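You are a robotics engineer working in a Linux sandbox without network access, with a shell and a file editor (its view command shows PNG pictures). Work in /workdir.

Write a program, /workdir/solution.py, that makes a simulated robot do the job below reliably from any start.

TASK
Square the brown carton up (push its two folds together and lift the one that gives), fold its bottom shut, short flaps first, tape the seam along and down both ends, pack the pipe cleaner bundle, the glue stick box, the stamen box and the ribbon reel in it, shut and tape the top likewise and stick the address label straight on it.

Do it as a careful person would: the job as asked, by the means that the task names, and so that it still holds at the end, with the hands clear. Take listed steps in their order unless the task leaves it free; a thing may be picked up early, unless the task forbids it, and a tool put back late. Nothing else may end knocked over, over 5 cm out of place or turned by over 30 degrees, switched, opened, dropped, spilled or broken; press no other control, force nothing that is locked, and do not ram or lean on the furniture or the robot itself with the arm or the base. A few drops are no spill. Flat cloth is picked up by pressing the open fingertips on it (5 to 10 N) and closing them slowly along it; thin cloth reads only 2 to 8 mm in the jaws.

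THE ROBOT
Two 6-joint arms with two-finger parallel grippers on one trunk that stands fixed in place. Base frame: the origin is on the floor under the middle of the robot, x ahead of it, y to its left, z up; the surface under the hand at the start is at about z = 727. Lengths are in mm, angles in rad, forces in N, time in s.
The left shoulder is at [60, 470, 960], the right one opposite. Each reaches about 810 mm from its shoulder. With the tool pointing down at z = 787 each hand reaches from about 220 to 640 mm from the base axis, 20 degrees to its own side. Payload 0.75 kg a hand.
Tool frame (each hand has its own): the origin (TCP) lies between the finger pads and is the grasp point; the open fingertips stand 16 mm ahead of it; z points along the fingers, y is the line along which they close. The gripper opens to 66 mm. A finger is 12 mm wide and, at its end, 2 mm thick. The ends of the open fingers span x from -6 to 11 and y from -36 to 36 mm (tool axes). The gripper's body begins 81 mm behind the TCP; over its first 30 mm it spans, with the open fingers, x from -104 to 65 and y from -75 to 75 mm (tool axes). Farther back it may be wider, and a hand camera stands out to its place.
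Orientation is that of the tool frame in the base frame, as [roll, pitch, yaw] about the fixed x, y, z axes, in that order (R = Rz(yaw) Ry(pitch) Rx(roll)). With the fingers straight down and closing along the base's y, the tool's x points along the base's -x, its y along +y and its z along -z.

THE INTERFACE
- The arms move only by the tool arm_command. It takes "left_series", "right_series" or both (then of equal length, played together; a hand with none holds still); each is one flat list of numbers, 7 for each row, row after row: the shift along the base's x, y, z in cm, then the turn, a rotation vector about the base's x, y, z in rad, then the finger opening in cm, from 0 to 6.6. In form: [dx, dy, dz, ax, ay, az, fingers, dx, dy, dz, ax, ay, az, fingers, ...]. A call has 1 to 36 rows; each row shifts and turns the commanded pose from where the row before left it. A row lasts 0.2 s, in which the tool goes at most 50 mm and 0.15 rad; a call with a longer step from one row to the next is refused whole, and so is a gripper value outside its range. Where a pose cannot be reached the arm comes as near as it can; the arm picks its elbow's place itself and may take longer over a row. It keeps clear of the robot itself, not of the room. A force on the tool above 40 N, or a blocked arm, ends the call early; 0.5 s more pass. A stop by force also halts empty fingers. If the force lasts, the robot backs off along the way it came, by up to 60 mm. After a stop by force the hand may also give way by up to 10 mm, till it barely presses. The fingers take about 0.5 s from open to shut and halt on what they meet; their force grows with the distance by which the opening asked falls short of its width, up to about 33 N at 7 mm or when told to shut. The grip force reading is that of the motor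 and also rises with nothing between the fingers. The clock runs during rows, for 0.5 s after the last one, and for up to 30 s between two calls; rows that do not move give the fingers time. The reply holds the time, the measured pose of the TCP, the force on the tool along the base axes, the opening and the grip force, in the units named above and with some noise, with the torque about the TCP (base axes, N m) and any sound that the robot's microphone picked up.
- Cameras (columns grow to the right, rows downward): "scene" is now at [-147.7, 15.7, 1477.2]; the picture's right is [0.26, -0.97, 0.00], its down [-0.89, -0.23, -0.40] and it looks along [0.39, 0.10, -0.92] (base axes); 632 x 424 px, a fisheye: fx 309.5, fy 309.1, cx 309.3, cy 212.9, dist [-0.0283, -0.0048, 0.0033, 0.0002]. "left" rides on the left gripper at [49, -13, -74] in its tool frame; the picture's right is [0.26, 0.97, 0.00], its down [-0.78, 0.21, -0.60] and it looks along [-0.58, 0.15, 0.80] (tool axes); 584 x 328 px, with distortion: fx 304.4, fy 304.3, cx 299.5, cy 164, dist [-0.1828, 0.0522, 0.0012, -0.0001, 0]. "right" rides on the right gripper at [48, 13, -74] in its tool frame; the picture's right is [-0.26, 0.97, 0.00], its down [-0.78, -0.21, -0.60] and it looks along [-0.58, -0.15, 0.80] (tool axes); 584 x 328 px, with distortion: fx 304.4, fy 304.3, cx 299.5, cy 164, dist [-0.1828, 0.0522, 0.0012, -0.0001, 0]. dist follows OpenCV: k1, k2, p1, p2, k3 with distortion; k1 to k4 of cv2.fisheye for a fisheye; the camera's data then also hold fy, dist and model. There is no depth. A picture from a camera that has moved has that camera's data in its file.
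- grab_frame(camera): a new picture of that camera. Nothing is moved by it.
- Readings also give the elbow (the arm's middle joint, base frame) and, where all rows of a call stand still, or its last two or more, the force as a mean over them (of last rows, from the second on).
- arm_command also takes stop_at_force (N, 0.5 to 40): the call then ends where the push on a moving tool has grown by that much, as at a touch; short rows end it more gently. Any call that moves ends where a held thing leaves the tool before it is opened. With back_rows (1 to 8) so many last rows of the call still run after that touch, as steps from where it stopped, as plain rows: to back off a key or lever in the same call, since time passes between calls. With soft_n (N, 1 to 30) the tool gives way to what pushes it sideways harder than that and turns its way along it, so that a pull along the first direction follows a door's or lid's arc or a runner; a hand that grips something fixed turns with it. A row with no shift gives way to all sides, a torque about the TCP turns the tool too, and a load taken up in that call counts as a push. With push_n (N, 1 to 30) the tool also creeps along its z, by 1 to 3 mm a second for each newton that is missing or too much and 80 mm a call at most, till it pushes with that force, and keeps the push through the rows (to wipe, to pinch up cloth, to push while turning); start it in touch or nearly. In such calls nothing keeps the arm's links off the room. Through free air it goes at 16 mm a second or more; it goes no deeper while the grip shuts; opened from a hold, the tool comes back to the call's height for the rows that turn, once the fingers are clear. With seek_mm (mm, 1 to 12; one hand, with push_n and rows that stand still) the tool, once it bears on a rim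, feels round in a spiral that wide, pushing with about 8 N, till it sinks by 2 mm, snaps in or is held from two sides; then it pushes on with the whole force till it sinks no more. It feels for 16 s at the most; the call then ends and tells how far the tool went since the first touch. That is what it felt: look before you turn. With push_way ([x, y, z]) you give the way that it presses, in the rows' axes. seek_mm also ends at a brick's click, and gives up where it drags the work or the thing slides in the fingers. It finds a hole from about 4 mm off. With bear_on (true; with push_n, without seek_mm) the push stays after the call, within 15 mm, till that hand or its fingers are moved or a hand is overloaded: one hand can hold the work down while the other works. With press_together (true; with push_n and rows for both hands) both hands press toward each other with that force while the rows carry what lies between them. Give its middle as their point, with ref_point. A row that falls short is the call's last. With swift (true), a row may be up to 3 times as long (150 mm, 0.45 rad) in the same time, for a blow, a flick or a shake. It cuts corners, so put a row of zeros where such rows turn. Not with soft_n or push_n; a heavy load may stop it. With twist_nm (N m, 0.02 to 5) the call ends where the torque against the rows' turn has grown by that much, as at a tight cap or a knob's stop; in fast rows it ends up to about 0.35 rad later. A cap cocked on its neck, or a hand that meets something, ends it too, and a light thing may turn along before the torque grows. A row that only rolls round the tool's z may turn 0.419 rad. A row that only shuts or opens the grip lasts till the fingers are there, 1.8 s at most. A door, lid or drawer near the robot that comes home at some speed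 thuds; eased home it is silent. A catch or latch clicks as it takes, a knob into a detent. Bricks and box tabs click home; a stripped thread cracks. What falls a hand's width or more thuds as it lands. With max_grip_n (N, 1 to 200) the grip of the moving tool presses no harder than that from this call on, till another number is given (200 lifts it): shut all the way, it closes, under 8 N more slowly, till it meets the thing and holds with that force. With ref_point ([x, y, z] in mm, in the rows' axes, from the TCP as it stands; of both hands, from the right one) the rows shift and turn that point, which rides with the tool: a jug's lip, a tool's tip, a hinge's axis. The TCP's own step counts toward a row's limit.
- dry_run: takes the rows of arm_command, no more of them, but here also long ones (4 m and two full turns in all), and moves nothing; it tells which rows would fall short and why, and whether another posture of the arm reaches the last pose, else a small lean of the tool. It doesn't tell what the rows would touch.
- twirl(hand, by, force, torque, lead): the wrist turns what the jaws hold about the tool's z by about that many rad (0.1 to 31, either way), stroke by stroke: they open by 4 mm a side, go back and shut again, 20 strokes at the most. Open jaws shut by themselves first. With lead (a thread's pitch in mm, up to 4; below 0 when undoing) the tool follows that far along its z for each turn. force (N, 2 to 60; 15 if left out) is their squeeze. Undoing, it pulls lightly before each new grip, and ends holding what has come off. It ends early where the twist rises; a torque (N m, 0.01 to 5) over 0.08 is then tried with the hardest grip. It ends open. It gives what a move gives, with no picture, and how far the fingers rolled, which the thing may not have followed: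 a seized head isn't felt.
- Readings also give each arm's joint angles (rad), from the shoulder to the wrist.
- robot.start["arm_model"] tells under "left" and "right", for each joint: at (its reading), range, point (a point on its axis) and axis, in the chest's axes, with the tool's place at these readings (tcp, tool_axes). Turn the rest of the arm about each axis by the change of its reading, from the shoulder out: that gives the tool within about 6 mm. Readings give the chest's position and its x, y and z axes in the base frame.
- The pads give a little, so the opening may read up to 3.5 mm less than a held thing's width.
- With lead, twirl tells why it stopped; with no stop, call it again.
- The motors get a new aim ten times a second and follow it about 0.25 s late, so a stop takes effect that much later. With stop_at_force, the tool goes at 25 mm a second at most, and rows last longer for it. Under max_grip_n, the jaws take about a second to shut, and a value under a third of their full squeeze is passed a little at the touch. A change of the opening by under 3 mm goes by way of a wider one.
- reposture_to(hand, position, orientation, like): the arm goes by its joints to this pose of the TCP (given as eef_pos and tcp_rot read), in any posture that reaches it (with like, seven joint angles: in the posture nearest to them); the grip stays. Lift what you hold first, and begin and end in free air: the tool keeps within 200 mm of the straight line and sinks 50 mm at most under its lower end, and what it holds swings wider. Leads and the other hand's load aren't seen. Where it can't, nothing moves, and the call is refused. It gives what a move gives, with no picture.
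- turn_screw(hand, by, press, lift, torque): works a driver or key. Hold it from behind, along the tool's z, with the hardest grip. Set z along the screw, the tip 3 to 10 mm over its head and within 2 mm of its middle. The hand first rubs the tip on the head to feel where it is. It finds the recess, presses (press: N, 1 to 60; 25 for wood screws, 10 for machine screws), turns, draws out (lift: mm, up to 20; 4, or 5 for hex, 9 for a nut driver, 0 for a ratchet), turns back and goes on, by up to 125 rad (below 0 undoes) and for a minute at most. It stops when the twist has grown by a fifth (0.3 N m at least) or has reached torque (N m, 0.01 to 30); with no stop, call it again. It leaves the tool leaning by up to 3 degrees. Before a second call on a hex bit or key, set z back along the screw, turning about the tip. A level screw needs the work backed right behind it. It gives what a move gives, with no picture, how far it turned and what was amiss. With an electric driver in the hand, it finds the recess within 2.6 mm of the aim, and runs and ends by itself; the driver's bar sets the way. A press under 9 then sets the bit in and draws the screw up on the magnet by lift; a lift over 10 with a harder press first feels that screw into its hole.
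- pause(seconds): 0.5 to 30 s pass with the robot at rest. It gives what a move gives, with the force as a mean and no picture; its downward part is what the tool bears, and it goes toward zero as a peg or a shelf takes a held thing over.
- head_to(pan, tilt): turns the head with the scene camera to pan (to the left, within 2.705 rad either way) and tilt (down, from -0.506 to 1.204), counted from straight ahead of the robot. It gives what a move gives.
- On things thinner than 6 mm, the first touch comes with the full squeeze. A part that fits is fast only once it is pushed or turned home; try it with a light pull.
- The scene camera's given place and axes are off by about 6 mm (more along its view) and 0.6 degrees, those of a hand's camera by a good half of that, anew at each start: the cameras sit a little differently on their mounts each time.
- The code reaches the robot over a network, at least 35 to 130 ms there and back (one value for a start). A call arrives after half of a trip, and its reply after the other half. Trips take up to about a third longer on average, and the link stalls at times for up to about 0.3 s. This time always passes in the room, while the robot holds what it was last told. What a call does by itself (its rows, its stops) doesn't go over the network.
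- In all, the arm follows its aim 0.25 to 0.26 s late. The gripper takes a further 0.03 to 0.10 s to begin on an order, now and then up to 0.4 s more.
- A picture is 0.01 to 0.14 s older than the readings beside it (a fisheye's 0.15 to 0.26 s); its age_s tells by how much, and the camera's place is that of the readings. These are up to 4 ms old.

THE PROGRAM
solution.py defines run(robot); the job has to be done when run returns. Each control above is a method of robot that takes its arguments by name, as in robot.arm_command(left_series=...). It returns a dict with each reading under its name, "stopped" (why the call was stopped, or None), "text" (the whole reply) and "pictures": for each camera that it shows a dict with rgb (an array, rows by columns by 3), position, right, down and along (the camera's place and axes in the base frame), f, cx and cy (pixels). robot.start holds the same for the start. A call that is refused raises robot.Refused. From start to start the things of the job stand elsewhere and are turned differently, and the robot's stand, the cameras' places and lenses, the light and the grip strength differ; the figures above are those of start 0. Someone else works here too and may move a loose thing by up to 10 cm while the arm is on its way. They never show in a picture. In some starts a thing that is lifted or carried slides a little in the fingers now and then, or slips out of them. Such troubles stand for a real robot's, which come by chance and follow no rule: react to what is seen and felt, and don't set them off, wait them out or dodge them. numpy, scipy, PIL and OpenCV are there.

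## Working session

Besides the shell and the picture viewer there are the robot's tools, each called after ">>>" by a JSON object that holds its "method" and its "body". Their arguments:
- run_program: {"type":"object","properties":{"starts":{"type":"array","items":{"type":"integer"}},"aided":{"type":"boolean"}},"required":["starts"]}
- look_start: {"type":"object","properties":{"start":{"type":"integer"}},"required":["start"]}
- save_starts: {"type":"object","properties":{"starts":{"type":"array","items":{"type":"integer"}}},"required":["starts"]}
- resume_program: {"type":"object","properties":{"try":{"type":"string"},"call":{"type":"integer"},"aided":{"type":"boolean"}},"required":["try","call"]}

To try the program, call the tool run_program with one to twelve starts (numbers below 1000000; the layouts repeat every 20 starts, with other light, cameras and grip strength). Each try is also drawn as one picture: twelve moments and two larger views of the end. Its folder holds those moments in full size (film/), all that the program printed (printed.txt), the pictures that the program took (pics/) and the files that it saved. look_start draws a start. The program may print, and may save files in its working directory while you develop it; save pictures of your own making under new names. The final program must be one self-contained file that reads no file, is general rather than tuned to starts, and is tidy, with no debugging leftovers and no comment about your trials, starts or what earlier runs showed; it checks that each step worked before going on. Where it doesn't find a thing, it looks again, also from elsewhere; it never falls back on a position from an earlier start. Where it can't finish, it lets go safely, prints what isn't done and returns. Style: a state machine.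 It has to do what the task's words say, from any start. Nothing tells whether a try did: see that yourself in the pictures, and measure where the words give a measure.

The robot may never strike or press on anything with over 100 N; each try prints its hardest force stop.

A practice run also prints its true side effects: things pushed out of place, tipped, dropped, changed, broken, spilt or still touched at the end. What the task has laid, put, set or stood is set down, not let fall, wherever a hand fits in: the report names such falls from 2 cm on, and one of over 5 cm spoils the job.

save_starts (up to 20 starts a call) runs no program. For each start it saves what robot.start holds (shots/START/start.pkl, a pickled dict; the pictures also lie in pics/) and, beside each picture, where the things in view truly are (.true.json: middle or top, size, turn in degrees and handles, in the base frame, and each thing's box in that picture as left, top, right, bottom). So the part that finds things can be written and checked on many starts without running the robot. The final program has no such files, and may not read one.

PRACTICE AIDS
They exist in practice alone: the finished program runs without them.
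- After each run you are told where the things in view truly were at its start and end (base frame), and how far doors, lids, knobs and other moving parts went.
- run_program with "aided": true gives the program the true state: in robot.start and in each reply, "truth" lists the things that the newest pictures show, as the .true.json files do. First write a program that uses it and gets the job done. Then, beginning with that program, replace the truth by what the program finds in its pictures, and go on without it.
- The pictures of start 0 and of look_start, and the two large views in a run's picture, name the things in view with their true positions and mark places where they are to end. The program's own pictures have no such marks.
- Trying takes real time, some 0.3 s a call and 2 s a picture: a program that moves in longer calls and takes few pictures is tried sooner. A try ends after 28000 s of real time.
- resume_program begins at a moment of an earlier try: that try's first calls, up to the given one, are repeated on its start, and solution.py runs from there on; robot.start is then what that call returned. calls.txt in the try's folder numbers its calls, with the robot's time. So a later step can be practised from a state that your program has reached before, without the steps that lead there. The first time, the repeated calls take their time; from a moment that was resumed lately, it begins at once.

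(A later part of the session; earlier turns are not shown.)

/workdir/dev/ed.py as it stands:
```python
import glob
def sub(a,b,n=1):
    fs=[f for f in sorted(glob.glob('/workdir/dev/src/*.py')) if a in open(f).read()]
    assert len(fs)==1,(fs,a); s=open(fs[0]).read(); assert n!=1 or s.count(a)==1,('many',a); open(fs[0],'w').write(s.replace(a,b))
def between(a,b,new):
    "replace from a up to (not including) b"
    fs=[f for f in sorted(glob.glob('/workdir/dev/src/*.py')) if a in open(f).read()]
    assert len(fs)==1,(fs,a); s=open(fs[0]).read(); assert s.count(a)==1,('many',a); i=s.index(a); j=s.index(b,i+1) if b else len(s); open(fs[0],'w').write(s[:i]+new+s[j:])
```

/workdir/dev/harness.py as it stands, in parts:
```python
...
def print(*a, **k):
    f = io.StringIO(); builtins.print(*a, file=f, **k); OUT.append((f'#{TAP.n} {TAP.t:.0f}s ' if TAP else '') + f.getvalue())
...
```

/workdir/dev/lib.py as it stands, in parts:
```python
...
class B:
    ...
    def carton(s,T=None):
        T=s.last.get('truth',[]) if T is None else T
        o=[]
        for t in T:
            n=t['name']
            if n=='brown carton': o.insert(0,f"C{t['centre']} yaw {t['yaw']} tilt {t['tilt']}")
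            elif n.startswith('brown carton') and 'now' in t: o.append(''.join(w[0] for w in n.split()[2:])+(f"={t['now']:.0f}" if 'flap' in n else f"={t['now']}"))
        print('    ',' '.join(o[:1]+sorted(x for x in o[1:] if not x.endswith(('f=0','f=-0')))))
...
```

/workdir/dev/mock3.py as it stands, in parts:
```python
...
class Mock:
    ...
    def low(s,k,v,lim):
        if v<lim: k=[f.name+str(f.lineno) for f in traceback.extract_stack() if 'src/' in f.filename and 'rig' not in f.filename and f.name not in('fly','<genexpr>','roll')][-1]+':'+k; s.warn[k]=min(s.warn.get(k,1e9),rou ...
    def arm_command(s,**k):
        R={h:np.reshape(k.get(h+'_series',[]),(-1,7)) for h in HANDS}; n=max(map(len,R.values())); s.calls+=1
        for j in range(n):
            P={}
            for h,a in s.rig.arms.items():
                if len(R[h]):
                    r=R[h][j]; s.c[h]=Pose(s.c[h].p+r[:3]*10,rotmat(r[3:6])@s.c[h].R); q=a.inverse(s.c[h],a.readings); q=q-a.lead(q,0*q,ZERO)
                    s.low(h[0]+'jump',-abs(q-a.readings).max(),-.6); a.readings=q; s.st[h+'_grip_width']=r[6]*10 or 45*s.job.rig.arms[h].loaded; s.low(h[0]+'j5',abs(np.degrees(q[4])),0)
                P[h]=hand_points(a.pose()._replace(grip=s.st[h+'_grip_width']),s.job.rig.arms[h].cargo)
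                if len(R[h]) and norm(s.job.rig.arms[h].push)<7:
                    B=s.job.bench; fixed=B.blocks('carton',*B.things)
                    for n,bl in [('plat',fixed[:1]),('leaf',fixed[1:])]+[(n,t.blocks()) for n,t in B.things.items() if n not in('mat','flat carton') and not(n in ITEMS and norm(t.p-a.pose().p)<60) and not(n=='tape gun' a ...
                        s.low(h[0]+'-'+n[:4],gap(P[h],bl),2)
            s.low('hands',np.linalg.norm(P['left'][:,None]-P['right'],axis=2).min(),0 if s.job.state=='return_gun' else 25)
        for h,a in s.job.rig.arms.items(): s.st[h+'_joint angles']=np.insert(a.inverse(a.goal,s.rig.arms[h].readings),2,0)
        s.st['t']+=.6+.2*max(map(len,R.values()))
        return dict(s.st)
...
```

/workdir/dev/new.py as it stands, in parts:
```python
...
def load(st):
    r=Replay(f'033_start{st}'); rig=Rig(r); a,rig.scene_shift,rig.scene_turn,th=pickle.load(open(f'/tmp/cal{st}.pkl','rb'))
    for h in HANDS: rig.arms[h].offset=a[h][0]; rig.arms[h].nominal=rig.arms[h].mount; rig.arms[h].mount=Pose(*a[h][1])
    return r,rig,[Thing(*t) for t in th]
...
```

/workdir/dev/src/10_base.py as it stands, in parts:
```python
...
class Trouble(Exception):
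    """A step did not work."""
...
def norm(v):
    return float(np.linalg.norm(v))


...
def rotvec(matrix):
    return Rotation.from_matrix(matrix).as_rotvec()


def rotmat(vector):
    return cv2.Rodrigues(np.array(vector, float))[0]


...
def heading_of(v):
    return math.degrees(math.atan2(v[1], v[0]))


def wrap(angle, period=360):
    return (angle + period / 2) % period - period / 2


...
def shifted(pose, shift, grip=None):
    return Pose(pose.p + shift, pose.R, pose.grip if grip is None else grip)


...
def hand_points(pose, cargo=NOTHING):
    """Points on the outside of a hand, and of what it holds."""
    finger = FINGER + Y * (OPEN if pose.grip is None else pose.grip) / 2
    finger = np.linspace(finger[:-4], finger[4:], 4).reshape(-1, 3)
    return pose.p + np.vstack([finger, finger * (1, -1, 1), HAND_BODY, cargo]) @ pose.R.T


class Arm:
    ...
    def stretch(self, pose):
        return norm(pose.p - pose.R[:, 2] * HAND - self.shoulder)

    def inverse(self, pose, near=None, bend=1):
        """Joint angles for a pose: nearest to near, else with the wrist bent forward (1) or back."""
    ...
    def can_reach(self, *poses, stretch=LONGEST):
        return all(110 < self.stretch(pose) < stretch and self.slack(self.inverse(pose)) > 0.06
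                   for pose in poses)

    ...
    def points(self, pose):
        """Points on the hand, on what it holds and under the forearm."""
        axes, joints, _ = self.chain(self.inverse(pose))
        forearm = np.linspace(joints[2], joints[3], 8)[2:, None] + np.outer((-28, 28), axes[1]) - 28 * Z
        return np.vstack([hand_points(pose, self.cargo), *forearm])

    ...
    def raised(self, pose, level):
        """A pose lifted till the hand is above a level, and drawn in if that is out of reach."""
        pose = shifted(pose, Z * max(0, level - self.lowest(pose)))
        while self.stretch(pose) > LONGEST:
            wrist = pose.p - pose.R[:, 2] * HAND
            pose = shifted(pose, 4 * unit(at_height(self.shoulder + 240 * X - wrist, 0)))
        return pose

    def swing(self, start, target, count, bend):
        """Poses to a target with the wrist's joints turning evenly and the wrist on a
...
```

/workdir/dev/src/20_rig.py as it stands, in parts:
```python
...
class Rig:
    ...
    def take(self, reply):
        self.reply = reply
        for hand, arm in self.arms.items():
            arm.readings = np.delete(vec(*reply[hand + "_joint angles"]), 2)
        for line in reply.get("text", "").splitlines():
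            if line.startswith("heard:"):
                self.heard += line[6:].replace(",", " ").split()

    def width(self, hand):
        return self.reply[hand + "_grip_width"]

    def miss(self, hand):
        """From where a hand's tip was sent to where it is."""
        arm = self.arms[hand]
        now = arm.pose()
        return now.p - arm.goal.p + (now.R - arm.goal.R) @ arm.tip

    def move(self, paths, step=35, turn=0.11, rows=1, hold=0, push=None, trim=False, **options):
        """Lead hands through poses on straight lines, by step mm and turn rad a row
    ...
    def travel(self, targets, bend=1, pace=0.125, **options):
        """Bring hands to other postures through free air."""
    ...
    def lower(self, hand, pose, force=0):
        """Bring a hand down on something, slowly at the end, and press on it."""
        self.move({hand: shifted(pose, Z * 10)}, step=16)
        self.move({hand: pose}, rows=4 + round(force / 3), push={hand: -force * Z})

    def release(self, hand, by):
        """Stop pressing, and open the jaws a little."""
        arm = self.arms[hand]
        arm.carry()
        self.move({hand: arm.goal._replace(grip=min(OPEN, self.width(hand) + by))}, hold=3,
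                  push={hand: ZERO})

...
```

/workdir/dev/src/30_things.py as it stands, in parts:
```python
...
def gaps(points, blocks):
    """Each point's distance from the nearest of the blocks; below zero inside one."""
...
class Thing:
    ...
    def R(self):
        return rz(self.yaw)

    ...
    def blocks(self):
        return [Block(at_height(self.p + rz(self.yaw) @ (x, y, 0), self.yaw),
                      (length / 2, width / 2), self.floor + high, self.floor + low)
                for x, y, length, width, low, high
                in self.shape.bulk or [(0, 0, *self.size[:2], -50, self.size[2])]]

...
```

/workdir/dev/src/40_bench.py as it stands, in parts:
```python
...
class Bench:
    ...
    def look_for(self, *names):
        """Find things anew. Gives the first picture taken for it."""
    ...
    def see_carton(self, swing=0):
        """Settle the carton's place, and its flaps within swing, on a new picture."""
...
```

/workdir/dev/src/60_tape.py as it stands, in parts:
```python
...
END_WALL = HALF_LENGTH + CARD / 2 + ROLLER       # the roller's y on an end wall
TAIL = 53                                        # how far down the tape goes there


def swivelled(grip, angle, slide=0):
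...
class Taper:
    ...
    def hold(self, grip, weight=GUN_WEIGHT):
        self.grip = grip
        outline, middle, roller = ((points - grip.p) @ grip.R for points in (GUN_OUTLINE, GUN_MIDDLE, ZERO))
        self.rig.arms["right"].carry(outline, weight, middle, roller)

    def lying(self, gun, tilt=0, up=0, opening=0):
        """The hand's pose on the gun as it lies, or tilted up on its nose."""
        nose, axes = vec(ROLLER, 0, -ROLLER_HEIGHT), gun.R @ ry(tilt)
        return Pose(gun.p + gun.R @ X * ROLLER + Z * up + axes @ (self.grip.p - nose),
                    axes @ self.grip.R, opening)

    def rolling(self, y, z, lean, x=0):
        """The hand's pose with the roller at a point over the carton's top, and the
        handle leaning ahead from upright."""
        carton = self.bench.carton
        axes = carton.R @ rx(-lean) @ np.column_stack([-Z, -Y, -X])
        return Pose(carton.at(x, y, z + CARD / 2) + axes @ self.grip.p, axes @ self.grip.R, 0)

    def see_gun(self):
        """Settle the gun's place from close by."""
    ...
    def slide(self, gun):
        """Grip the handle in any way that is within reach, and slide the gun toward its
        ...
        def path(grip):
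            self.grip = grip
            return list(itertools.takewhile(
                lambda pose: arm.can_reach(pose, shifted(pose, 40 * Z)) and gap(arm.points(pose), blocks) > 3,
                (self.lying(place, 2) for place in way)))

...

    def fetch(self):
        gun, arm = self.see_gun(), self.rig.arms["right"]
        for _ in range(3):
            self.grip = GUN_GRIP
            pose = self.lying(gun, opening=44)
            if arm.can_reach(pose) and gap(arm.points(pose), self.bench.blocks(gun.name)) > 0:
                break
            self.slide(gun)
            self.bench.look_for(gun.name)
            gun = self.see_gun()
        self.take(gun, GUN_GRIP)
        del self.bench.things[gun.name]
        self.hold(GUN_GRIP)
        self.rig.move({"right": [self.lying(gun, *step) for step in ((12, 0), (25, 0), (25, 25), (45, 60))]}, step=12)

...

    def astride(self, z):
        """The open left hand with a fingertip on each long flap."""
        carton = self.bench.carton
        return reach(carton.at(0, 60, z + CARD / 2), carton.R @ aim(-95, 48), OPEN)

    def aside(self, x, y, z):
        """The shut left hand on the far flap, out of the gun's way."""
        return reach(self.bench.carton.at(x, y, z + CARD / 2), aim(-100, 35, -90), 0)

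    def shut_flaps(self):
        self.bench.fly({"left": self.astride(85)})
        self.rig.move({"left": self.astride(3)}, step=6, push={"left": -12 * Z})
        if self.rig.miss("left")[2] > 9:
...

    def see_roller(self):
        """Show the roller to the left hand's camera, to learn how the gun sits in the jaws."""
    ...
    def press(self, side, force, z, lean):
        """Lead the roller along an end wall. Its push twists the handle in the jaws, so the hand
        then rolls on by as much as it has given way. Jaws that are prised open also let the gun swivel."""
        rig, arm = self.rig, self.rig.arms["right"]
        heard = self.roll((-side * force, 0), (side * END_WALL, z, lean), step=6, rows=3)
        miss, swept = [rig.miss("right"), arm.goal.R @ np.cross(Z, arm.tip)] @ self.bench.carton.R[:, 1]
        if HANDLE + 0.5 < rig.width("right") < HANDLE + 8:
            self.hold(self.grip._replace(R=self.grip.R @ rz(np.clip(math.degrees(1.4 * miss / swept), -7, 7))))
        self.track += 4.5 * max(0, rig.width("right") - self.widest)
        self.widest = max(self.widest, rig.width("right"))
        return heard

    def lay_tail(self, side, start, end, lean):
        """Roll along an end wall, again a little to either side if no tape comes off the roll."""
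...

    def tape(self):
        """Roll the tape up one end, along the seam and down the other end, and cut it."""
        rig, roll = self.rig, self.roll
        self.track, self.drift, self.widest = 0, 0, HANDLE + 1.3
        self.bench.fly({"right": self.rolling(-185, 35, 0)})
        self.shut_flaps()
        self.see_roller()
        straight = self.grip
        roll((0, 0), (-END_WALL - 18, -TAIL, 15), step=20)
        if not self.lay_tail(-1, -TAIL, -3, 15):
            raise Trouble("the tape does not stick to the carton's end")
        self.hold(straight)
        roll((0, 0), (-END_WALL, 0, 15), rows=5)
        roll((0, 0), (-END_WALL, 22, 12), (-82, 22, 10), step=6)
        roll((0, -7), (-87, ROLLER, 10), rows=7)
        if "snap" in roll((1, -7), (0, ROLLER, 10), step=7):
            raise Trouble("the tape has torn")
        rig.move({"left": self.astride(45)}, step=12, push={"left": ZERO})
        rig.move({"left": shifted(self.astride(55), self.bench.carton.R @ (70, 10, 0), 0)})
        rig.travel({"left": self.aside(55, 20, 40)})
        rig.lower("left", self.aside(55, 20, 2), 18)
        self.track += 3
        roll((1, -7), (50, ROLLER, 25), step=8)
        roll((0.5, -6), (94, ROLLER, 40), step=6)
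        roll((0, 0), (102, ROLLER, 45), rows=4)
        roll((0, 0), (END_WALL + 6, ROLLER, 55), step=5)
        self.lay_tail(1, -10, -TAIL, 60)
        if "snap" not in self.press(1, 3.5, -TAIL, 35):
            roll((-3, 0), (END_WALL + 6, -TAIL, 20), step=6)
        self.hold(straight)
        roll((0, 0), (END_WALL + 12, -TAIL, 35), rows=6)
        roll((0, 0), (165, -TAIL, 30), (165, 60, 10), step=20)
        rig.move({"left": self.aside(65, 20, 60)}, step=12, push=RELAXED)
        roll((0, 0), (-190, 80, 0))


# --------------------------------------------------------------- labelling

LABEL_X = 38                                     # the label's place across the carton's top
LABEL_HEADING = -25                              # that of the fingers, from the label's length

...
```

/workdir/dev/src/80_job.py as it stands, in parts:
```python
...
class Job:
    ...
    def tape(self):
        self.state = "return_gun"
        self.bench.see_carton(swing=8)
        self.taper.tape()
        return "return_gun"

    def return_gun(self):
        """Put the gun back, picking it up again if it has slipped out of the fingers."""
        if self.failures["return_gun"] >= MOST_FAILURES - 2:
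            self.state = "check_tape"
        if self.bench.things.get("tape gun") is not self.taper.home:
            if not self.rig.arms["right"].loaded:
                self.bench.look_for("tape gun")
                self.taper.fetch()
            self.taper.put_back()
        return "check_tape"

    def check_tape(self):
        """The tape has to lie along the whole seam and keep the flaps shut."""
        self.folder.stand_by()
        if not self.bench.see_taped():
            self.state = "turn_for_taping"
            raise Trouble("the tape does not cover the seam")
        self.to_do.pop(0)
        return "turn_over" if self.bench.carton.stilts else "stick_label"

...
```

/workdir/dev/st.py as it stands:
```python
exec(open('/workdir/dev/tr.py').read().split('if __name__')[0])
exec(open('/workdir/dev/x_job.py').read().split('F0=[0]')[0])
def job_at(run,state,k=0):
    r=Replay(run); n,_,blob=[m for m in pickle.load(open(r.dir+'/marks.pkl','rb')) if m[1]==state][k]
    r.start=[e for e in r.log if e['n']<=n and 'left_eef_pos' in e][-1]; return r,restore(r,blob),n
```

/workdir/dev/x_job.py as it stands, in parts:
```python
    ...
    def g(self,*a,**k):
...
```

```bash
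cd /workdir/dev; ./pr 052_start7 170 | sed -n '/ grip /,/#214/p' | cut -c1-170 | tr -s ' ' | head -80
```

```text
#154 362s grip [ 9.3 0. -0.7] -6.0
#155 363s roller [ 8.3 -141.7 -49.8] true [ 14.7 -147. -59.9] miss [ 8.3 -2.4 3.2] F [ 5. -3. -5.] box [ 1.9 0.2 -0.7]
#156 364s roller [ 2.1 -132.6 -48.5] true [ 8.6 -138.7 -59.3] miss [ 7.9 -4.3 4.5] F [ 5. -2. -4.] box [ 1.9 0.2 -0.7]
#157 366s roller [ 0.3 -117.9 -49.7] true [ 6.5 -123.4 -60.4] miss [7.5 3.4 3.3] F [ 5. -4. -3.] box [ 1.9 0.2 -0.7]
#158 367s roller [ -2.7 -120.9 -50.9] true [ 2.9 -122.3 -61.1] miss [4.8 0.4 2.1] F [ 2. -4. -5.] box [ 1.9 -0.8 -0.7]
#159 368s roller [ -1.9 -119.1 -49.9] true [ 3.4 -122.6 -60.5] miss [3.7 2.2 3.1] F [-4. -4. -7.] box [ 1.9 0.2 -0.7]
#160 369s roller [ 0.2 -121.2 -48.8] true [ 4.2 -121.7 -59.6] miss [4.5 0. 4.2] F [-4. -3. -5.] box [ 1.9 0.2 -0.7]
#161 370s roller [ 3.4 -120.8 -47.6] true [ 8.5 -121.8 -58. ] miss [7.8 0.4 5.4] F [-0. -3. -2.] box [ 1.9 0.2 -0.7]
#162 372s TEXT ['heard: rip'] 
#162 372s roller [ -3.2 -117.6 -36.2] true [ 1.4 -122.3 -48. ] miss [3.6 3.6 0.2] F [ 2. -5. -8.] box [ 0.9 -0.8 -0.7]
#163 373s TEXT ['heard: rip'] 
#163 373s roller [ 0.3 -120.9 -20.1] true [ 2.1 -122.1 -32.1] miss [ 4.9 0.4 -0.5] F [ 1. -5. -8.] box [ 0.9 -0.8 -0.7]
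#164 374s TEXT ['heard: rip'] 
#164 374s roller [ -2. -120.4 -3.1] true [ -0.3 -122.3 -14.5] miss [ 2.8 0.9 -0.1] F [ 2. -5. -7.] box [ 0.9 -0.8 -0.7]
#165 376s roller [ 1.4 -120.2 2.6] true [ 7.4 -128.1 -9.3] miss [4.7 1. 2.6] F [-0. 1. -6.] box [ 0.9 -0.8 -0.7]
#166 378s roller [ 0.2 -105.3 20.5] true [ 6.8 -111.6 8.9] miss [ 4.5 -7.3 3.5] F [ 5. -3. -2.] box [ 0.9 -0.8 -0.7]
#167 379s TEXT ['heard: rip'] 
#167 379s roller [ -5.4 -109.9 14.3] true [ 1. -115.5 3.3] miss [ -1. -12.9 1.8] F [ 3. -5. 2.] box [ 0.9 -0.8 -0.7]
#168 383s TEXT ['heard: rip'] 
#168 383s roller [-2.5 -7.8 15.3] true [ -9.5 -59.4 11.3] miss [-1.9 -7.8 2.8] F [ 3. -2. 4.] box [ 0.9 -0.8 -0.7]
#174 394s TEXT ['heard: snap'] 
#174 394s roller [ 2.5 60. 5.6] true [-68. 55.6 11.5] miss [-1.6 10. -6.9] F [-3. -2. -5.] box [ 1.9 0.2 -0.7]
#175 398s roller [ 4.5 100.3 5.1] true [-65.3 97.8 11.1] miss [-0. 6.3 -7.4] F [-4. -3. -3.] box [ 1.9 0.2 -0.7]
#176 399s roller [ 3.1 101.4 14.1] true [-69.2 101.4 19.2] miss [-0.4 -0.6 1.6] F [-4. -4. -5.] box [ 1.9 0.2 -0.7]
#177 402s roller [ 2. 125.9 15.1] true [-70.2 128.1 18.3] miss [-1.4 -1.3 2.6] F [-4. -5. -4.] box [ 1.9 0.2 -0.7]
#178 404s roller [ 4. 125.7 -7.2] true [-68.3 127.6 -3.9] miss [-0.1 -2.5 2.8] F [-2. -4. -4.] box [ 1.9 0.2 -0.7]
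#179 405s roller [ 3.3 115.7 -7.8] true [-70.3 121.6 -6.1] miss [-0.1 -5.6 2.2] F [ 5. 7. -5.] box [ 1.9 0.2 -0.7]
#180 406s roller [ 3.7 115.1 -10.3] true [-72.6 119.7 -7.2] miss [ 0.6 -6.1 -0.3] F [ 4. 6. -5.] box [ 2.3 -0.2 -0.2]
#181 407s roller [ 0.9 99.2 -2.9] true [-80.6 105.7 6.8] miss [ -1.8 -22.1 7.1] F [ 3. 4. -4.] box [ 5.2 -1.1 1.8]
#182 408s roller [ 6.7 98.2 -2.1] true [-71.6 90. 27.2] miss [ -1.5 -23.1 7.9] F [-3. -5. -4.] box [ 5.2 -1.1 1.8]
#183 410s roller [ 7.9 98.8 -1.6] true [-66.7 79.9 43.8] miss [ -0.5 -22.4 8.4] F [-1. -1. -5.] box [ 5.2 -1.1 1.8]
#184 411s roller [ 5. 96.3 -15.6] true [-61.6 67. 49.4] miss [ -2.8 -25. 8.7] F [-0. -0. -2.] box [ 5.2 -1.1 1.8]
#185 412s roller [ 6.1 95.5 -29.5] true [-49.1 57.4 53.7] miss [ -3.1 -25.7 9.2] F [-2. -0. -3.] box [ 5.2 -1.1 1.8]
#186 413s roller [ 6.6 95.6 -42.2] true [36.9 39.8 46.1] miss [ -3.2 -25.7 10.8] F [-1. -1. -2.] box [ 5.2 -1.1 1.8]
#187 414s roller [ 8.8 108.7 -48. ] true [71. 56.9 41.4] miss [ -1.3 -12.5 5. ] F [-1. -2. -2.] box [ 5.2 -1.1 1.8]
#188 417s roller [ 16.2 105.6 -4.8] true [92.8 57.7 92.1] miss [ -2.8 -15.7 5.2] F [ 1. 1. -7.] box [ 5.2 -1.1 1.8]
#189 418s roller [15.8 98.3 -1.3] true [103. 55. 100.] miss [ -3.7 -23. 8.7] F [-1. -0. -7.] box [ 5.2 -1.1 1.8]
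#190 419s roller [16.4 90.7 0.4] true [118.1 53. 106.3] miss [ -4. -30.5 10.4] F [ 0. 1. -5.] box [ 5.2 -1.1 1.8]
#191 420s roller [16.6 90.4 2.1] true [129.8 58.8 109. ] miss [ -4.3 -30.8 12.1] F [-2. -2. -5.] box [ 5.2 -1.1 1.8]
#192 421s roller [16.6 89.7 2.5] true [142. 65.8 107.2] miss [ -4.6 -31.5 12.5] F [-1. -2. -5.] box [ 5.2 -1.1 1.8]
#193 423s roller [ 16.2 89.3 -11.5] true [153.2 73.6 90.1] miss [ -5.3 -31.9 12.8] F [-0. -1. -2.] box [ 5.2 -1.1 1.8]
#194 424s roller [ 17.4 89.6 -26.2] true [164.1 82.7 70.7] miss [ -4.7 -31.6 12.5] F [ 0. 0. -3.] box [ 5.2 -1.1 1.8]
#195 425s roller [ 17.1 88.9 -40.7] true [172.1 90.5 49.3] miss [ -4.7 -32.3 12.3] F [ 0. -0. -2.] box [ 5.2 -1.1 1.8]
#196 426s roller [ 19. 106.9 -46.5] true [179.7 121.3 37.4] miss [ -2.8 -14.4 6.5] F [ 0. 1. -2.] box [ 5.2 -1.1 1.8]
#197 429s roller [ -4.7 103.4 -4.8] true [163.5 127.9 66.5] miss [ -5.1 -17.8 5.2] F [ 4. 3. -6.] box [ 5.2 -1.1 1.8]
#198 430s roller [-5.7 98.1 -2.2] true [167.2 130.5 57.8] miss [ -7.3 -23.1 7.8] F [ 1. 1. -6.] box [ 5.2 -1.1 1.8]
#199 431s roller [-2.9 92.1 1. ] true [173. 132.4 49.7] miss [ -6.4 -29.2 11. ] F [-1. -2. -6.] box [ 5.2 -1.1 1.8]
#200 432s roller [-2.3 92.4 1.3] true [175.2 140.8 39.6] miss [ -5.8 -28.8 11.3] F [-1. 0. -4.] box [ 5.2 -1.1 1.8]
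#201 434s roller [-2.1 92. -0.6] true [175.8 141.9 36.9] miss [ -5.1 -29.3 9.4] F [-3. -1. -3.] box [ 6.2 -0.1 1.8]
#202 435s roller [ 2.1 90. -10.8] true [179.2 137.6 32.4] miss [ -0.4 -31.2 13.5] F [-4. -2. 2.] box [ 6.2 -0.1 1.8]
#203 436s roller [ 1.6 84.9 -25.3] true [177.9 126.4 26.1] miss [ 2.6 -36.3 13.4] F [-1. -4. 4.] box [ 6.2 -0.1 1.8]
#204 437s roller [ 3.3 84. -40.9] true [177.7 119.7 18.8] miss [ 5.8 -37.3 12.1] F [-1. -6. 6.] box [ 6.2 -0.1 1.8]
#205 439s TEXT [] stopped in row 3 (right hand): the arm was blocked; the commanded pose is now the measured one
#205 439s roller [ 12.3 96.3 -57.8] true [185.3 127.5 10.3] miss [0. 0. 0.] F [-3. -2. 0.] box [7.2 0.9 1.8]
#205 439s == tape -> None bbf=90 btf=2 fbf=90 lbf=90 lw=90 rbf=90 rw=90
#205 439s tape: stopped in row 3 (right hand): the arm was blocked; the commanded pose is now the measured one
#208 443s TEXT [] stopped in row 3 (left hand): the force on the tool passed its limit at 40 N (the readings are from after the stop); the commanded pose is now the mea
#208 443s let go: stopped in row 3 (left hand): the force on the tool passed its limit at 40 N (the readings are from after the stop); the commanded pose is now the measu
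#214 462s TEXT [] stopped in row 7 (right hand): the force on the tool passed its limit at 40 N (the readings are from after the stop); the commanded pose is now the me
```

```bash
cd /workdir/dev; python3 - <<'E'
import pickle,glob,os
for d in sorted(glob.glob('/workdir/runs/0[3-5]*')):
    try: log=pickle.load(open(d+'/log.pkl','rb'))
    except Exception: continue
    marks=pickle.load(open(d+'/marks.pkl','rb')) if os.path.exists(d+'/marks.pkl') else []
    for i,e in enumerate(log):
        if 'left the tool' in (e.get('stopped') or ''):
            h='left' if 'left hand' in e['stopped'] else 'right'
            st=[m[1] for m in marks if m[0]<e['n']][-1:]
            print(os.path.basename(d),e['n'],e['t'],st,h,e['stopped'][:18],log[i-1].get(h+'_eef_pos'),e[h+'_eef_pos'],log[i-1].get(h+'_grip_width'),e[h+'_grip_width'],[l for l in e['text'].split('\n') if 'heard' in l])
E
ls /workdir/runs/052_start1
```

```text
036_start0 36 72.5 ['make_room'] left stopped in row 5 ( [329.5, 1.0, 755.5] [327.9, 2.6, 864.9] 38.9 9.7 []
043_start12 170 400.5 ['tape'] right stopped in row 23  [521.4, -353.3, 1176.5] [538.6, -500.3, 1030.6] 21.8 0.0 []
052_start1 376 771.6 ['return_gun'] right stopped in row 29  [525.1, -351.5, 1173.0] [507.4, -626.6, 971.9] 22.4 0.0 []
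calls.txt
film
film.png
log.pkl
marks.pkl
out.txt
pics
printed.txt
solution.py
```

```bash
cd /workdir/dev
python3 - <<'E'
exec(open('ed.py').read())
sub('''TAIL = 53                                        # how far down the tape goes there
''','''TAIL = 53                                        # how far down the tape goes there
STEEP = 65                                       # tipped up so far, the gun's weight does not turn it in the jaws
''')
between('''    def fetch(self):''','''    def astride(''','''    def tipping_place(self, gun):
        """The lying gun, drawn back till the hand can tip it up on its nose."""
        for back in range(0, 200, 10):
            place = Pose(gun.p - back * gun.R[:, 0], gun.R)
            if self.rig.arms["right"].can_reach(self.lying(place, STEEP, 45)):
                return place
        raise Trouble("the tape gun is out of reach")

    def fetch(self):
        gun, arm = self.see_gun(), self.rig.arms["right"]
        for _ in range(3):
            self.grip = GUN_GRIP
            pose = self.lying(gun, opening=44)
            if arm.can_reach(pose) and gap(arm.points(pose), self.bench.blocks(gun.name)) > 0:
                break
            self.slide(gun)
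            self.bench.look_for(gun.name)
            gun = self.see_gun()
        self.take(gun, GUN_GRIP)
        place = self.tipping_place(gun)
        del self.bench.things[gun.name]
        self.hold(GUN_GRIP, 0.6 * GUN_WEIGHT)
        self.rig.move({"right": [self.lying(place, tilt) for tilt in np.linspace(2, STEEP, 6)]}, step=14)
        self.hold(GUN_GRIP)
        self.rig.move({"right": self.lying(place, STEEP, 45)}, step=12)

    def put_back(self):
        """Stand the gun on its nose, and tip it over on to its side."""
        rig, place = self.rig, self.tipping_place(self.home)
        self.bench.fly({"right": self.lying(place, STEEP, 45)})
        try:
            rig.move({"right": [self.lying(place, tilt, tilt / 4) for tilt in np.linspace(STEEP, 12, 5)]}, step=14)
            self.hold(self.grip, 0.6 * GUN_WEIGHT)
            rig.move({"right": [self.lying(place, 3), self.lying(self.home, 2)]}, step=8)
            self.hold(self.grip, 1)
            rig.move({"right": self.lying(self.home)}, rows=3)
        finally:
            rig.release("right", 22)
            self.bench.things["tape gun"] = self.home
            rig.move({"right": shifted(rig.arms["right"].goal, 80 * Z)}, step=20)

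''')
between('''    def return_gun(self):''','''    def check_tape(''','''    def return_gun(self):
        self.state = "check_gun"
        self.taper.put_back()
        return "check_gun"

    def check_gun(self):
        """The gun has to lie where it was found. If not, it is slid back there."""
        if self.failures["check_gun"] >= MOST_FAILURES - 2:
            return "check_tape"
        if self.failures["check_gun"] or "tape gun" not in self.bench.things:
            self.bench.look_for("tape gun")
        gun, home = self.taper.see_gun(), self.taper.home
        if norm(gun.p - home.p + (gun.R - home.R) @ GUN_MIDDLE) > 32 or abs(wrap(gun.yaw - home.yaw)) > 18:
            self.taper.slide(gun)
            raise Trouble("the tape gun was not in its place")
        return "check_tape"

''')
sub('''        self.state = "return_gun"
        self.bench.see_carton(swing=8)
        self.taper.tape()
''','''        self.state = "check_gun"
        self.bench.see_carton(swing=8)
        self.taper.tape()
''')
between('''    def tape(self):
        """Roll the tape up''','''# --------------------------------------------------------------- labelling''','''    def tape(self):
        self.track, self.drift, self.widest = 0, 0, HANDLE + 1.3
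        self.bench.fly({"right": self.rolling(-185, 35, 0)})
        try:
            self.shut_flaps()
            self.see_roller()
            self.lay_tape()
        finally:
            self.withdraw()

    def lay_tape(self):
        """Roll the tape up one end, along the seam and down the other end, and cut it."""
        rig, roll, straight = self.rig, self.roll, self.grip
        roll((0, 0), (-END_WALL - 18, -TAIL, 15), step=20)
        if not self.lay_tail(-1, -TAIL, -3, 15):
            raise Trouble("the tape does not stick to the carton's end")
        self.hold(straight)
        roll((0, 0), (-END_WALL, 0, 15), rows=5)
        roll((0, 0), (-END_WALL, 22, 12), (-82, 22, 10), step=6)
        roll((0, -7), (-87, ROLLER, 10), rows=7)
        if "snap" in roll((1, -7), (0, ROLLER, 10), step=7):
            raise Trouble("the tape has torn")
        rig.move({"left": self.astride(45)}, step=12, push={"left": ZERO})
        rig.move({"left": shifted(self.astride(55), self.bench.carton.R @ (70, 10, 0), 0)})
        rig.travel({"left": self.aside(55, 20, 40)})
        rig.lower("left", self.aside(55, 20, 2), 18)
        self.track += 3
        roll((1, -7), (50, ROLLER, 25), step=8)
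        roll((0.5, -6), (94, ROLLER, 40), step=6)
        roll((0, 0), (102, ROLLER, 45), rows=4)
        roll((0, 0), (END_WALL + 6, ROLLER, 55), step=5)
        self.lay_tail(1, -10, -TAIL, 60)
        if "snap" not in self.press(1, 3.5, -TAIL, 35):
            roll((-3, 0), (END_WALL + 6, -TAIL, 20), step=6)
        self.hold(straight)
        roll((0, 0), (END_WALL + 12, -TAIL, 35), rows=6)

    def withdraw(self):
        """Take the gun off the carton, wherever it has got to, and then the left hand."""
        (left, right), carton = self.rig.arms.values(), self.bench.carton
        if self.rig.width("right") > 12:
            _, y, z = (right.goal.p + right.goal.R @ right.tip - carton.top) @ carton.R
            y = np.sign(y) * 165 if z < ROLLER else y
            self.roll((0, 0), (y, z, 20 + 10 * np.sign(y)), (y, 60, 10), step=20)
        self.rig.move({"left": shifted(left.goal, carton.R @ (10, 0, 58))}, step=12, push=RELAXED)
        self.roll((0, 0), (-190, 80, 0))


''')
sub('''        miss, swept = [rig.miss("right"), arm.goal.R @ np.cross(Z, arm.tip)] @ self.bench.carton.R[:, 1]
''','''        miss, swept = [rig.miss("right"), arm.goal.R @ np.cross(Z, arm.tip)] @ self.bench.carton.R[:, 1]
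        if abs(miss) > 20 and rig.width("right") < HANDLE + 0.5:
            raise Trouble("the roller does not meet the carton's end")
''')
E
grep -h 'roller' /workdir/runs/05[12]_*/out.txt | awk '{print}' | python3 -c "
import sys,re
for l in sys.stdin:
    v=[[float(x) for x in m.split()] for m in re.findall(r'\[([^\]]*)\]',l)]
    if abs(v[2][1])>15 and abs(v[1][0])<30: print(l[:110].strip())
" | head -30
```

```text
#178 404s   roller [ 12.2 105.9  -9.8] true [ -4.  120.4 -23.3] miss [ -5.6 -15.3   0.2] F [ 4.  6. -5.] box [
#199 446s   roller [  2.   96.5 -26.6] true [-24.7  51.2  75.7] miss [ -5.6 -24.7  12.1] F [-0. -0. -2.] box [
#200 447s   roller [  2.4  96.7 -40.2] true [-7.8 48.5 75.6] miss [ -5.9 -24.5  12.8] F [ 1.  0. -3.] box [ 1.
#540 1144s   roller [  5.  -80.3 -79.8] true [ 19.4 -34.5 -87.3] miss [-62.4  41.  -60.2] F [ 1. -1. -7.] box
#541 1146s   roller [  8.8 -83.7 -65.8] true [ 24.3 -23.5 -68.7] miss [-61.4  37.6 -62.8] F [ 4. -3. -7.] box
#542 1147s   roller [  8.6 -93.5 -64.2] true [ 21.6 -16.4 -62.2] miss [-61.8  27.7 -61.2] F [ 4. -0. -6.] box
```

```bash
cd /workdir/dev; bash mk 1 12 7 9; ./bld fails=5 tmax=1700 roll=1
```

```text
1: t=330 ... FAIL check_gun: the right arm would run into a joint's stop _steps:152<move:123<fly:57<tape:206<tape:191
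12: t=287 . FAIL check_gun: the right arm would run into a joint's stop _steps:152<move:123<fly:57<tape:206<tape:191
7: t=304 .. FAIL check_gun: the right arm would run into a joint's stop _steps:152<move:123<fly:57<tape:206<tape:191
9: t=325 .... FAIL check_gun: the right arm would run into a joint's stop _steps:152<move:123<fly:57<tape:206<tape:191
```

```bash
cd /workdir/dev; cat > /tmp/t.py <<'E'
exec(open('/workdir/dev/st.py').read())
for run in ('052_start1','052_start5'):
  r,job,n=job_at(run,'tape',0); t=job.taper; arm=job.rig.arms['right']; print(t.home.place, job.bench.carton.place)
  place=t.tipping_place(t.home); print(place.p)
  for tilt in (0,25,45,65): print(tilt,np.degrees(arm.inverse(t.lying(place,tilt))))
  a=t.lying(place,65,45); b=t.rolling(-185,35,0); print(np.degrees(arm.inverse(b)))
  for p in arm.swing(arm.raised(a,835),b,6,1): print(np.degrees(arm.inverse(p)), np.degrees(np.arcsin((p.R@t.grip.R.T)[2,0])).round(), (p.R@t.grip.R.T)[2,2].round(2),arm.stretch(p))
  for lv in (785,835,885,935,985): print(lv,np.degrees(arm.inverse(arm.raised(a,lv))),arm.raised(a,lv).p)
E
python3 /tmp/t.py
```

```text
[ 618.  -676.5   12.7] [ 360. -200.   44.]
[ 569.3 -687.5  725. ]
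0 [-53.4  33.6 126.2  89.8  37.7  31.1]
25 [-38.8  18.9 114.1  21.7  38.2 112.4]
45 [-27.4  25.1  89.7  -2.1  67.5 140.8]
65 [-18.8  46.6  48.1 -12.2 104.8 147.4]
[  2.5  -1.9  92.1  36.4  56.  -53. ]
[-16.   30.8  53.6  -5.4 110.8 110.9] -51.0 0.59 565.086824708461
[-13.3  22.5  65.5   3.   99.8  78.1] -37.0 0.79 539.4129989208769
[-10.2  15.4  74.5  11.4  88.9  45.3] -34.0 0.81 515.876451334849
[-6.5  9.  81.8 19.7 77.9 12.6] -44.0 0.62 494.7822838078979
[ -2.3   3.2  87.6  28.1  67.  -20.2] -64.0 0.29 476.45500248164177
[  2.5  -1.9  92.1  36.4  56.  -53. ] -90.0 0.0 461.2245614673
785 [-18.8  47.   36.  -13.2 116.3 144.6] [ 512.  -667.3  973.4]
835 [-18.4  42.2  35.3 -13.7 121.7 143.7] [ 495.  -656.7 1023.4]
885 [-17.6  36.2  36.3 -14.3 126.8 143.1] [ 471.3 -641.9 1073.4]
935 [-16.7  31.1  35.1 -15.2 133.1 142.1] [ 444.1 -624.9 1123.4]
985 [-15.1  24.1  36.3 -16.1 139.  141.8] [ 406.8 -601.6 1173.4]
[ 527.  -642.7    7.7] [ 360. -200.   44.]
[ 527.  -642.7  725. ]
0 [-51.5  29.1 143.9 113.4  38.8   9.6]
25 [-34.4   8.8 130.5  23.1  29.9 118.9]
45 [-23.1  15.1 105.7  -1.7  61.8 150. ]
65 [-15.7  34.2  70.6  -9.   96.4 157.3]
[  2.5  -1.9  92.1  36.4  56.  -53. ]
[-13.5  24.6  63.9  -2.2 105.6 119.5] -50.0 0.62 543.1879773861425
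[-11.   18.3  71.9   5.5  95.7  85. ] -36.0 0.81 522.9814689681647
[-8.3 12.6 78.5 13.3 85.8 50.5] -33.0 0.82 504.48521055637497
[-5.1  7.3 84.  21.  75.8 16. ] -43.0 0.61 487.8937498419929
[ -1.5   2.5  88.5  28.7  65.9 -18.5] -63.0 0.28 473.4074009544127
[  2.5  -1.9  92.1  36.4  56.  -53. ] -90.0 0.0 461.2245614673
785 [-15.7  31.9  63.1  -9.3 106.1 155.7] [ 471.7 -617.6  973.4]
835 [-15.7  31.8  53.7  -9.9 115.5 154. ] [ 471.7 -617.6 1023.4]
885 [-15.7  34.8  38.8 -11.2 127.2 151.5] [ 471.7 -617.6 1073.4]
935 [-14.8  29.6  37.7 -11.9 133.5 150.9] [ 443.7 -602.1 1123.4]
985 [-13.5  24.1  36.4 -12.8 140.4 150.4] [ 408.6 -582.9 1173.4]
```

```bash
cd /workdir/dev; python3 - <<'E'
exec(open('ed.py').read())
sub('''    def put_back(self):
        """Stand the gun''','''    def dangle(self, target):
        """Take the gun to a pose, letting it hang while it turns about the upright."""
        start = self.rig.arms["right"].goal
        turn = heading_of(target.R[:, 1]) - heading_of(start.R[:, 1])
        rest = rotvec(rz(-turn) @ target.R @ start.R.T)
        self.rig.move({"right": [Pose(start.p + k * (target.p - start.p), rz(k * turn) @ rotmat(k * rest) @ start.R)
                                 for k in np.linspace(0, 1, 7)[1:]]}, trim=True)

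    def put_back(self):
        """Stand the gun''')
sub('''        self.bench.fly({"right": self.lying(place, STEEP, 45)})
''','''        self.dangle(self.lying(place, STEEP, 45))
''')
sub('''        self.bench.fly({"right": self.rolling(-185, 35, 0)})
''','''        self.dangle(self.rolling(-185, 35, 0))
''')
E
PERT=1 bash mk 1 12 7 9 0 8; ./bld fails=5 tmax=1700 roll=1
```

```text
1: t=1005 ... lay_tape234:hands=8.2 lay_tape235:hands=5.2 lay_tape236:hands=4.0 lay_tape237:hands=2.4 lay_tape239:hands=1.3 lay_tape240:hands=1.2 lay_tape241:hands=3.3 lay_tape242:hands=3.7 lay_tail202:hands=2.5 press190:hands=0.8 lay_tape245:hands=1
12: t=1009 .... lay_tape234:hands=9.5 lay_tape235:hands=6.2 lay_tape236:hands=5.4 lay_tape237:hands=2.7 lay_tape239:hands=1.2 lay_tape240:hands=0.4 lay_tape241:hands=2.7 lay_tape242:hands=3.4 lay_tail202:hands=2.6 press190:hands=1.1 lay_tape245:hands
7: t=1006 .... lay_tape234:hands=10.1 lay_tape235:hands=6.2 lay_tape236:hands=5.8 lay_tape237:hands=2.7 lay_tape239:hands=2.6 lay_tape240:hands=1.9 lay_tape241:hands=2.8 lay_tape242:hands=2.6 lay_tail202:hands=2.6 press190:hands=1.1 lay_tape245:hands
9: t=1100 .......... lay_tape234:hands=9.0 lay_tape235:hands=4.4 lay_tape236:hands=5.4 lay_tape237:hands=2.2 lay_tape239:hands=1.2 lay_tape240:hands=0.4 lay_tape241:hands=2.7 lay_tape242:hands=3.6 lay_tail202:hands=3.8 press190:hands=1.7 lay_tape245:
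0: t=1036 ..... dangle122:r-leaf=-13.1 lay_tape234:hands=7.8 lay_tape235:hands=5.1 lay_tape236:hands=4.5 lay_tape237:hands=1.4 lay_tape239:hands=2.3 lay_tape240:hands=0.6 lay_tape241:hands=5.6 lay_tape242:hands=4.5 lay_tail202:hands=3.8 press190:hand
8: t=1015 .... lay_tape234:hands=8.8 lay_tape235:hands=5.0 lay_tape236:hands=4.1 lay_tape237:hands=1.7 lay_tape239:hands=1.4 lay_tape240:hands=3.1 lay_tape241:hands=4.0 lay_tape242:hands=3.0 lay_tail202:hands=1.7 press190:hands=1.1 lay_tape245:hands=
```

```bash
cd /workdir/dev; sed -i "s/s.job.state=='return_gun'/s.job.state=='check_gun'/" mock3.py; cat > /tmp/t.py <<'E'
exec(open('/workdir/dev/st.py').read())
r,job,n=job_at('052_start5','tape',0); t=job.taper; c=job.bench.carton; arm=job.rig.arms['right']
L=(hand_points(t.aside(55,20,2))-c.top)@c.R
print(L[np.argsort(L[:,0])[:4]], L[-12:-8],L[-10:-4])
for st in ((0,12.5,10),(50,12.5,25),(94,12.5,40),(121,-10,60),(121,-53,60)):
    G=(hand_points(t.rolling(*st),arm.cargo)-c.top)@c.R
    d=np.linalg.norm(L[:,None]-G,axis=2); i,j=np.unravel_index(d.argmin(),d.shape); print(st,d.min(),L[i],G[j])
E
python3 /tmp/t.py; grep '^0:' /tmp/m1 | tr ' ' '\n' | grep -v hands | tail -8
```

```text
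[[46.  27.1  6.5]
 [47.4 28.1  4. ]
 [48.3 28.8  2.4]
 [49.7 29.8 -0.1]] [[ 85.3 122.4  36.2]
 [110.5 140.7  58. ]
 [178.8 -14.9  85.2]
 [198.3  -0.7  50.8]] [[178.8 -14.9  85.2]
 [198.3  -0.7  50.8]
 [198.6 -12.8  97.2]
 [210.6  -4.2 107.6]
 [218.1   1.3  62.8]
 [230.1  10.   73.2]]
(0, 12.5, 10) 25.839354499280674 [46.  27.1  6.5] [27.   9.6  6.2]
(50, 12.5, 25) 22.723958444963525 [46.  27.1  6.5] [27.  37.5 13.2]
(94, 12.5, 40) 38.428217094487906 [ 64.9 107.5  72.2] [ 27.  110.5  77.9]
(121, -10, 60) 46.08179157804203 [ 64.9 107.5  72.2] [ 27.  133.4  68.2]
(121, -53, 60) 44.75606778174032 [ 64.9 107.5  72.2] [ 27.  126.5  57.9]
145
0]
pipe>[370
25
45]
dangle122:r-leaf=-13.1
pick68:r-plat=1.4
withdraw257:r-leaf=-9.0
```

```bash
cd /workdir/dev; cat > /tmp/t.py <<'E'
exec(open('/workdir/dev/st.py').read())
r,job,n=job_at('052_start2','tape',0); t=job.taper; c=job.bench.carton; arm=job.rig.arms['right']
print(job.bench.things['mat'].place,t.home.place,c.place)
B=job.bench.blocks('carton',*job.bench.things)
for stilts in (True,False):
  c.stilts=stilts
  start=t.lying(t.tipping_place(t.home),65,45); target=t.rolling(-185,35,0)
  turn = heading_of(target.R[:, 1]) - heading_of(start.R[:, 1]); rest = rotvec(rz(-turn) @ target.R @ start.R.T)
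  W=[Pose(start.p + k * (target.p - start.p), rz(k * turn) @ rotmat(k * rest) @ start.R,0) for k in np.linspace(0, 1, 7)]+[t.rolling(-190,80,0),t.rolling(-139,-53,15)]
  for p in W:
    P=hand_points(p,arm.cargo); g=gaps(P,B); print(g.min().round(),P[g.argmin()],np.degrees(arm.inverse(p)),arm.stretch(p).__round__())
E
python3 /tmp/t.py; sed -n '/^Block/,/^def disc/p' src/30_things.py | head -40
```

```text
[ 350.1 -279.6    0.1] [ 526.5 -628.     9. ] [ 360. -200.   44.]
40.0 [ 553.9 -562.9  849.4] [-14.   31.   67.2  -9.  102.9 156.6] 535
1.0 [ 579.6 -522.   819.6] [ -3.3  26.2  71.  -20.3 101.  131.2] 525
39.0 [ 542.5 -440.3  840.8] [  6.8  17.8  80.1 -30.   91.4 107.9] 500
62.0 [ 522.1 -438.8  851.2] [ 14.1   7.2  91.3 -35.8  75.9  84.9] 464
82.0 [ 513.7 -393.7  878.1] [ 15.9  -3.1 100.3 -32.   56.2  55.3] 432
100.0 [ 509.3 -360.8  899.8] [ 10.3  -8.  102.2  -2.2  42.    3.2] 425
75.0 [ 585.3 -394.4 1027.6] [  2.5  -1.9  92.1  36.4  56.  -53. ] 461
93.0 [ 575.1 -383.9 1045.6] [  1.9  -0.6  82.   33.8  63.6 -47.7] 494
98.0 [ 484.4 -289.9  850. ] [ 22.8 -11.9 120.5  16.1  22.8 -40. ] 351
40.0 [ 553.9 -562.9  849.4] [-14.   31.   67.2  -9.  102.9 156.6] 535
1.0 [ 579.6 -522.   807.3] [ -3.3  26.6  72.8 -20.1  99.  131.9] 521
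38.0 [ 542.5 -440.3  816.2] [  6.8  18.7  83.6 -30.   87.7 110. ] 489
57.0 [ 523.3 -441.2  826.5] [ 14.1   8.6  96.6 -37.   70.5  89. ] 446
66.0 [ 515.3 -394.6  841.3] [ 15.9  -1.2 107.7 -36.   48.5  61.9] 404
71.0 [ 511.3 -371.5  844.6] [ 10.3  -6.  112.   -3.   30.2   4.1] 387
65.0 [ 585.3 -394.4  953.8] [  2.5  -0.2 104.3  43.8  45.3 -64.6] 417
62.0 [ 588.8 -398.   998.8] [  1.9  -1.   96.6  39.1  52.2 -57.6] 446
61.0 [ 526.9 -333.9  860.5] [ 22.8  -5.2 129.2  43.3   9.  -68. ] 312
Block = namedtuple("Block", "place half top bottom", defaults=(0,))


def gaps(points, blocks):
    """Each point's distance from the nearest of the blocks; below zero inside one."""
    least = np.full(len(points), math.inf)
    for place, half, top, bottom in blocks:
        local = (points - at_height(place, (top + bottom) / 2)) @ rz(place[2])
        beyond = abs(local) - (*half, (top - bottom) / 2)
        least = np.minimum(least, np.linalg.norm(np.maximum(beyond, 0), axis=1)
                           + np.minimum(beyond.max(1), 0))
    return least


def gap(points, blocks):
    return gaps(points, blocks).min()


def oblong(length, width, x=0.0, y=0.0):
    return np.array([(1, -1), (1, 1), (-1, 1), (-1, -1)]) * (length / 2, width / 2) + (x, y)


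def disc(radius, x=0.0, y=0.0):
```

```bash
cd /workdir/dev; python3 - <<'E'
exec(open('ed.py').read())
between('''        self.rig.move({"right": [Pose(start.p + k * (target.p - start.p), rz(k * turn)''','''    def put_back(self):
        """Stand''','''        way = [Pose(start.p + k * (target.p - start.p) + sin(180 * k) * vec(-45, 0, 20),
                    rz(k * turn) @ rotmat(k * rest) @ start.R) for k in np.linspace(0, 1, 7)[1:]]
        self.rig.move({"right": way}, trim=True)

''')
s=open('mock3.py').read()
s=s.replace("s.low(h[0]+'-'+n[:4],gap(P[h],bl),2)","s.low(h[0]+'-'+n[:4],gap(P[h],bl),2)\n                        if os.environ.get('DBG') and gap(P[h],bl)<0: print(s.job.state,n,P[h][gaps(P[h],bl).argmin()],a.pose().p,s.job.rig.arms[h].goal.p)")
open('mock3.py','w').write(s)
E
DBG=1 PERT=1 bash mk 0 | tail -12
```

```text
check_gun leaf [ 671.  -286.7  981. ] [ 610.8 -261.9 1106.5] [ 607.  -261.9 1098.5]
0: t=1036 ..... pick68:r-plat=1.4 withdraw258:r-leaf=-9.0
```

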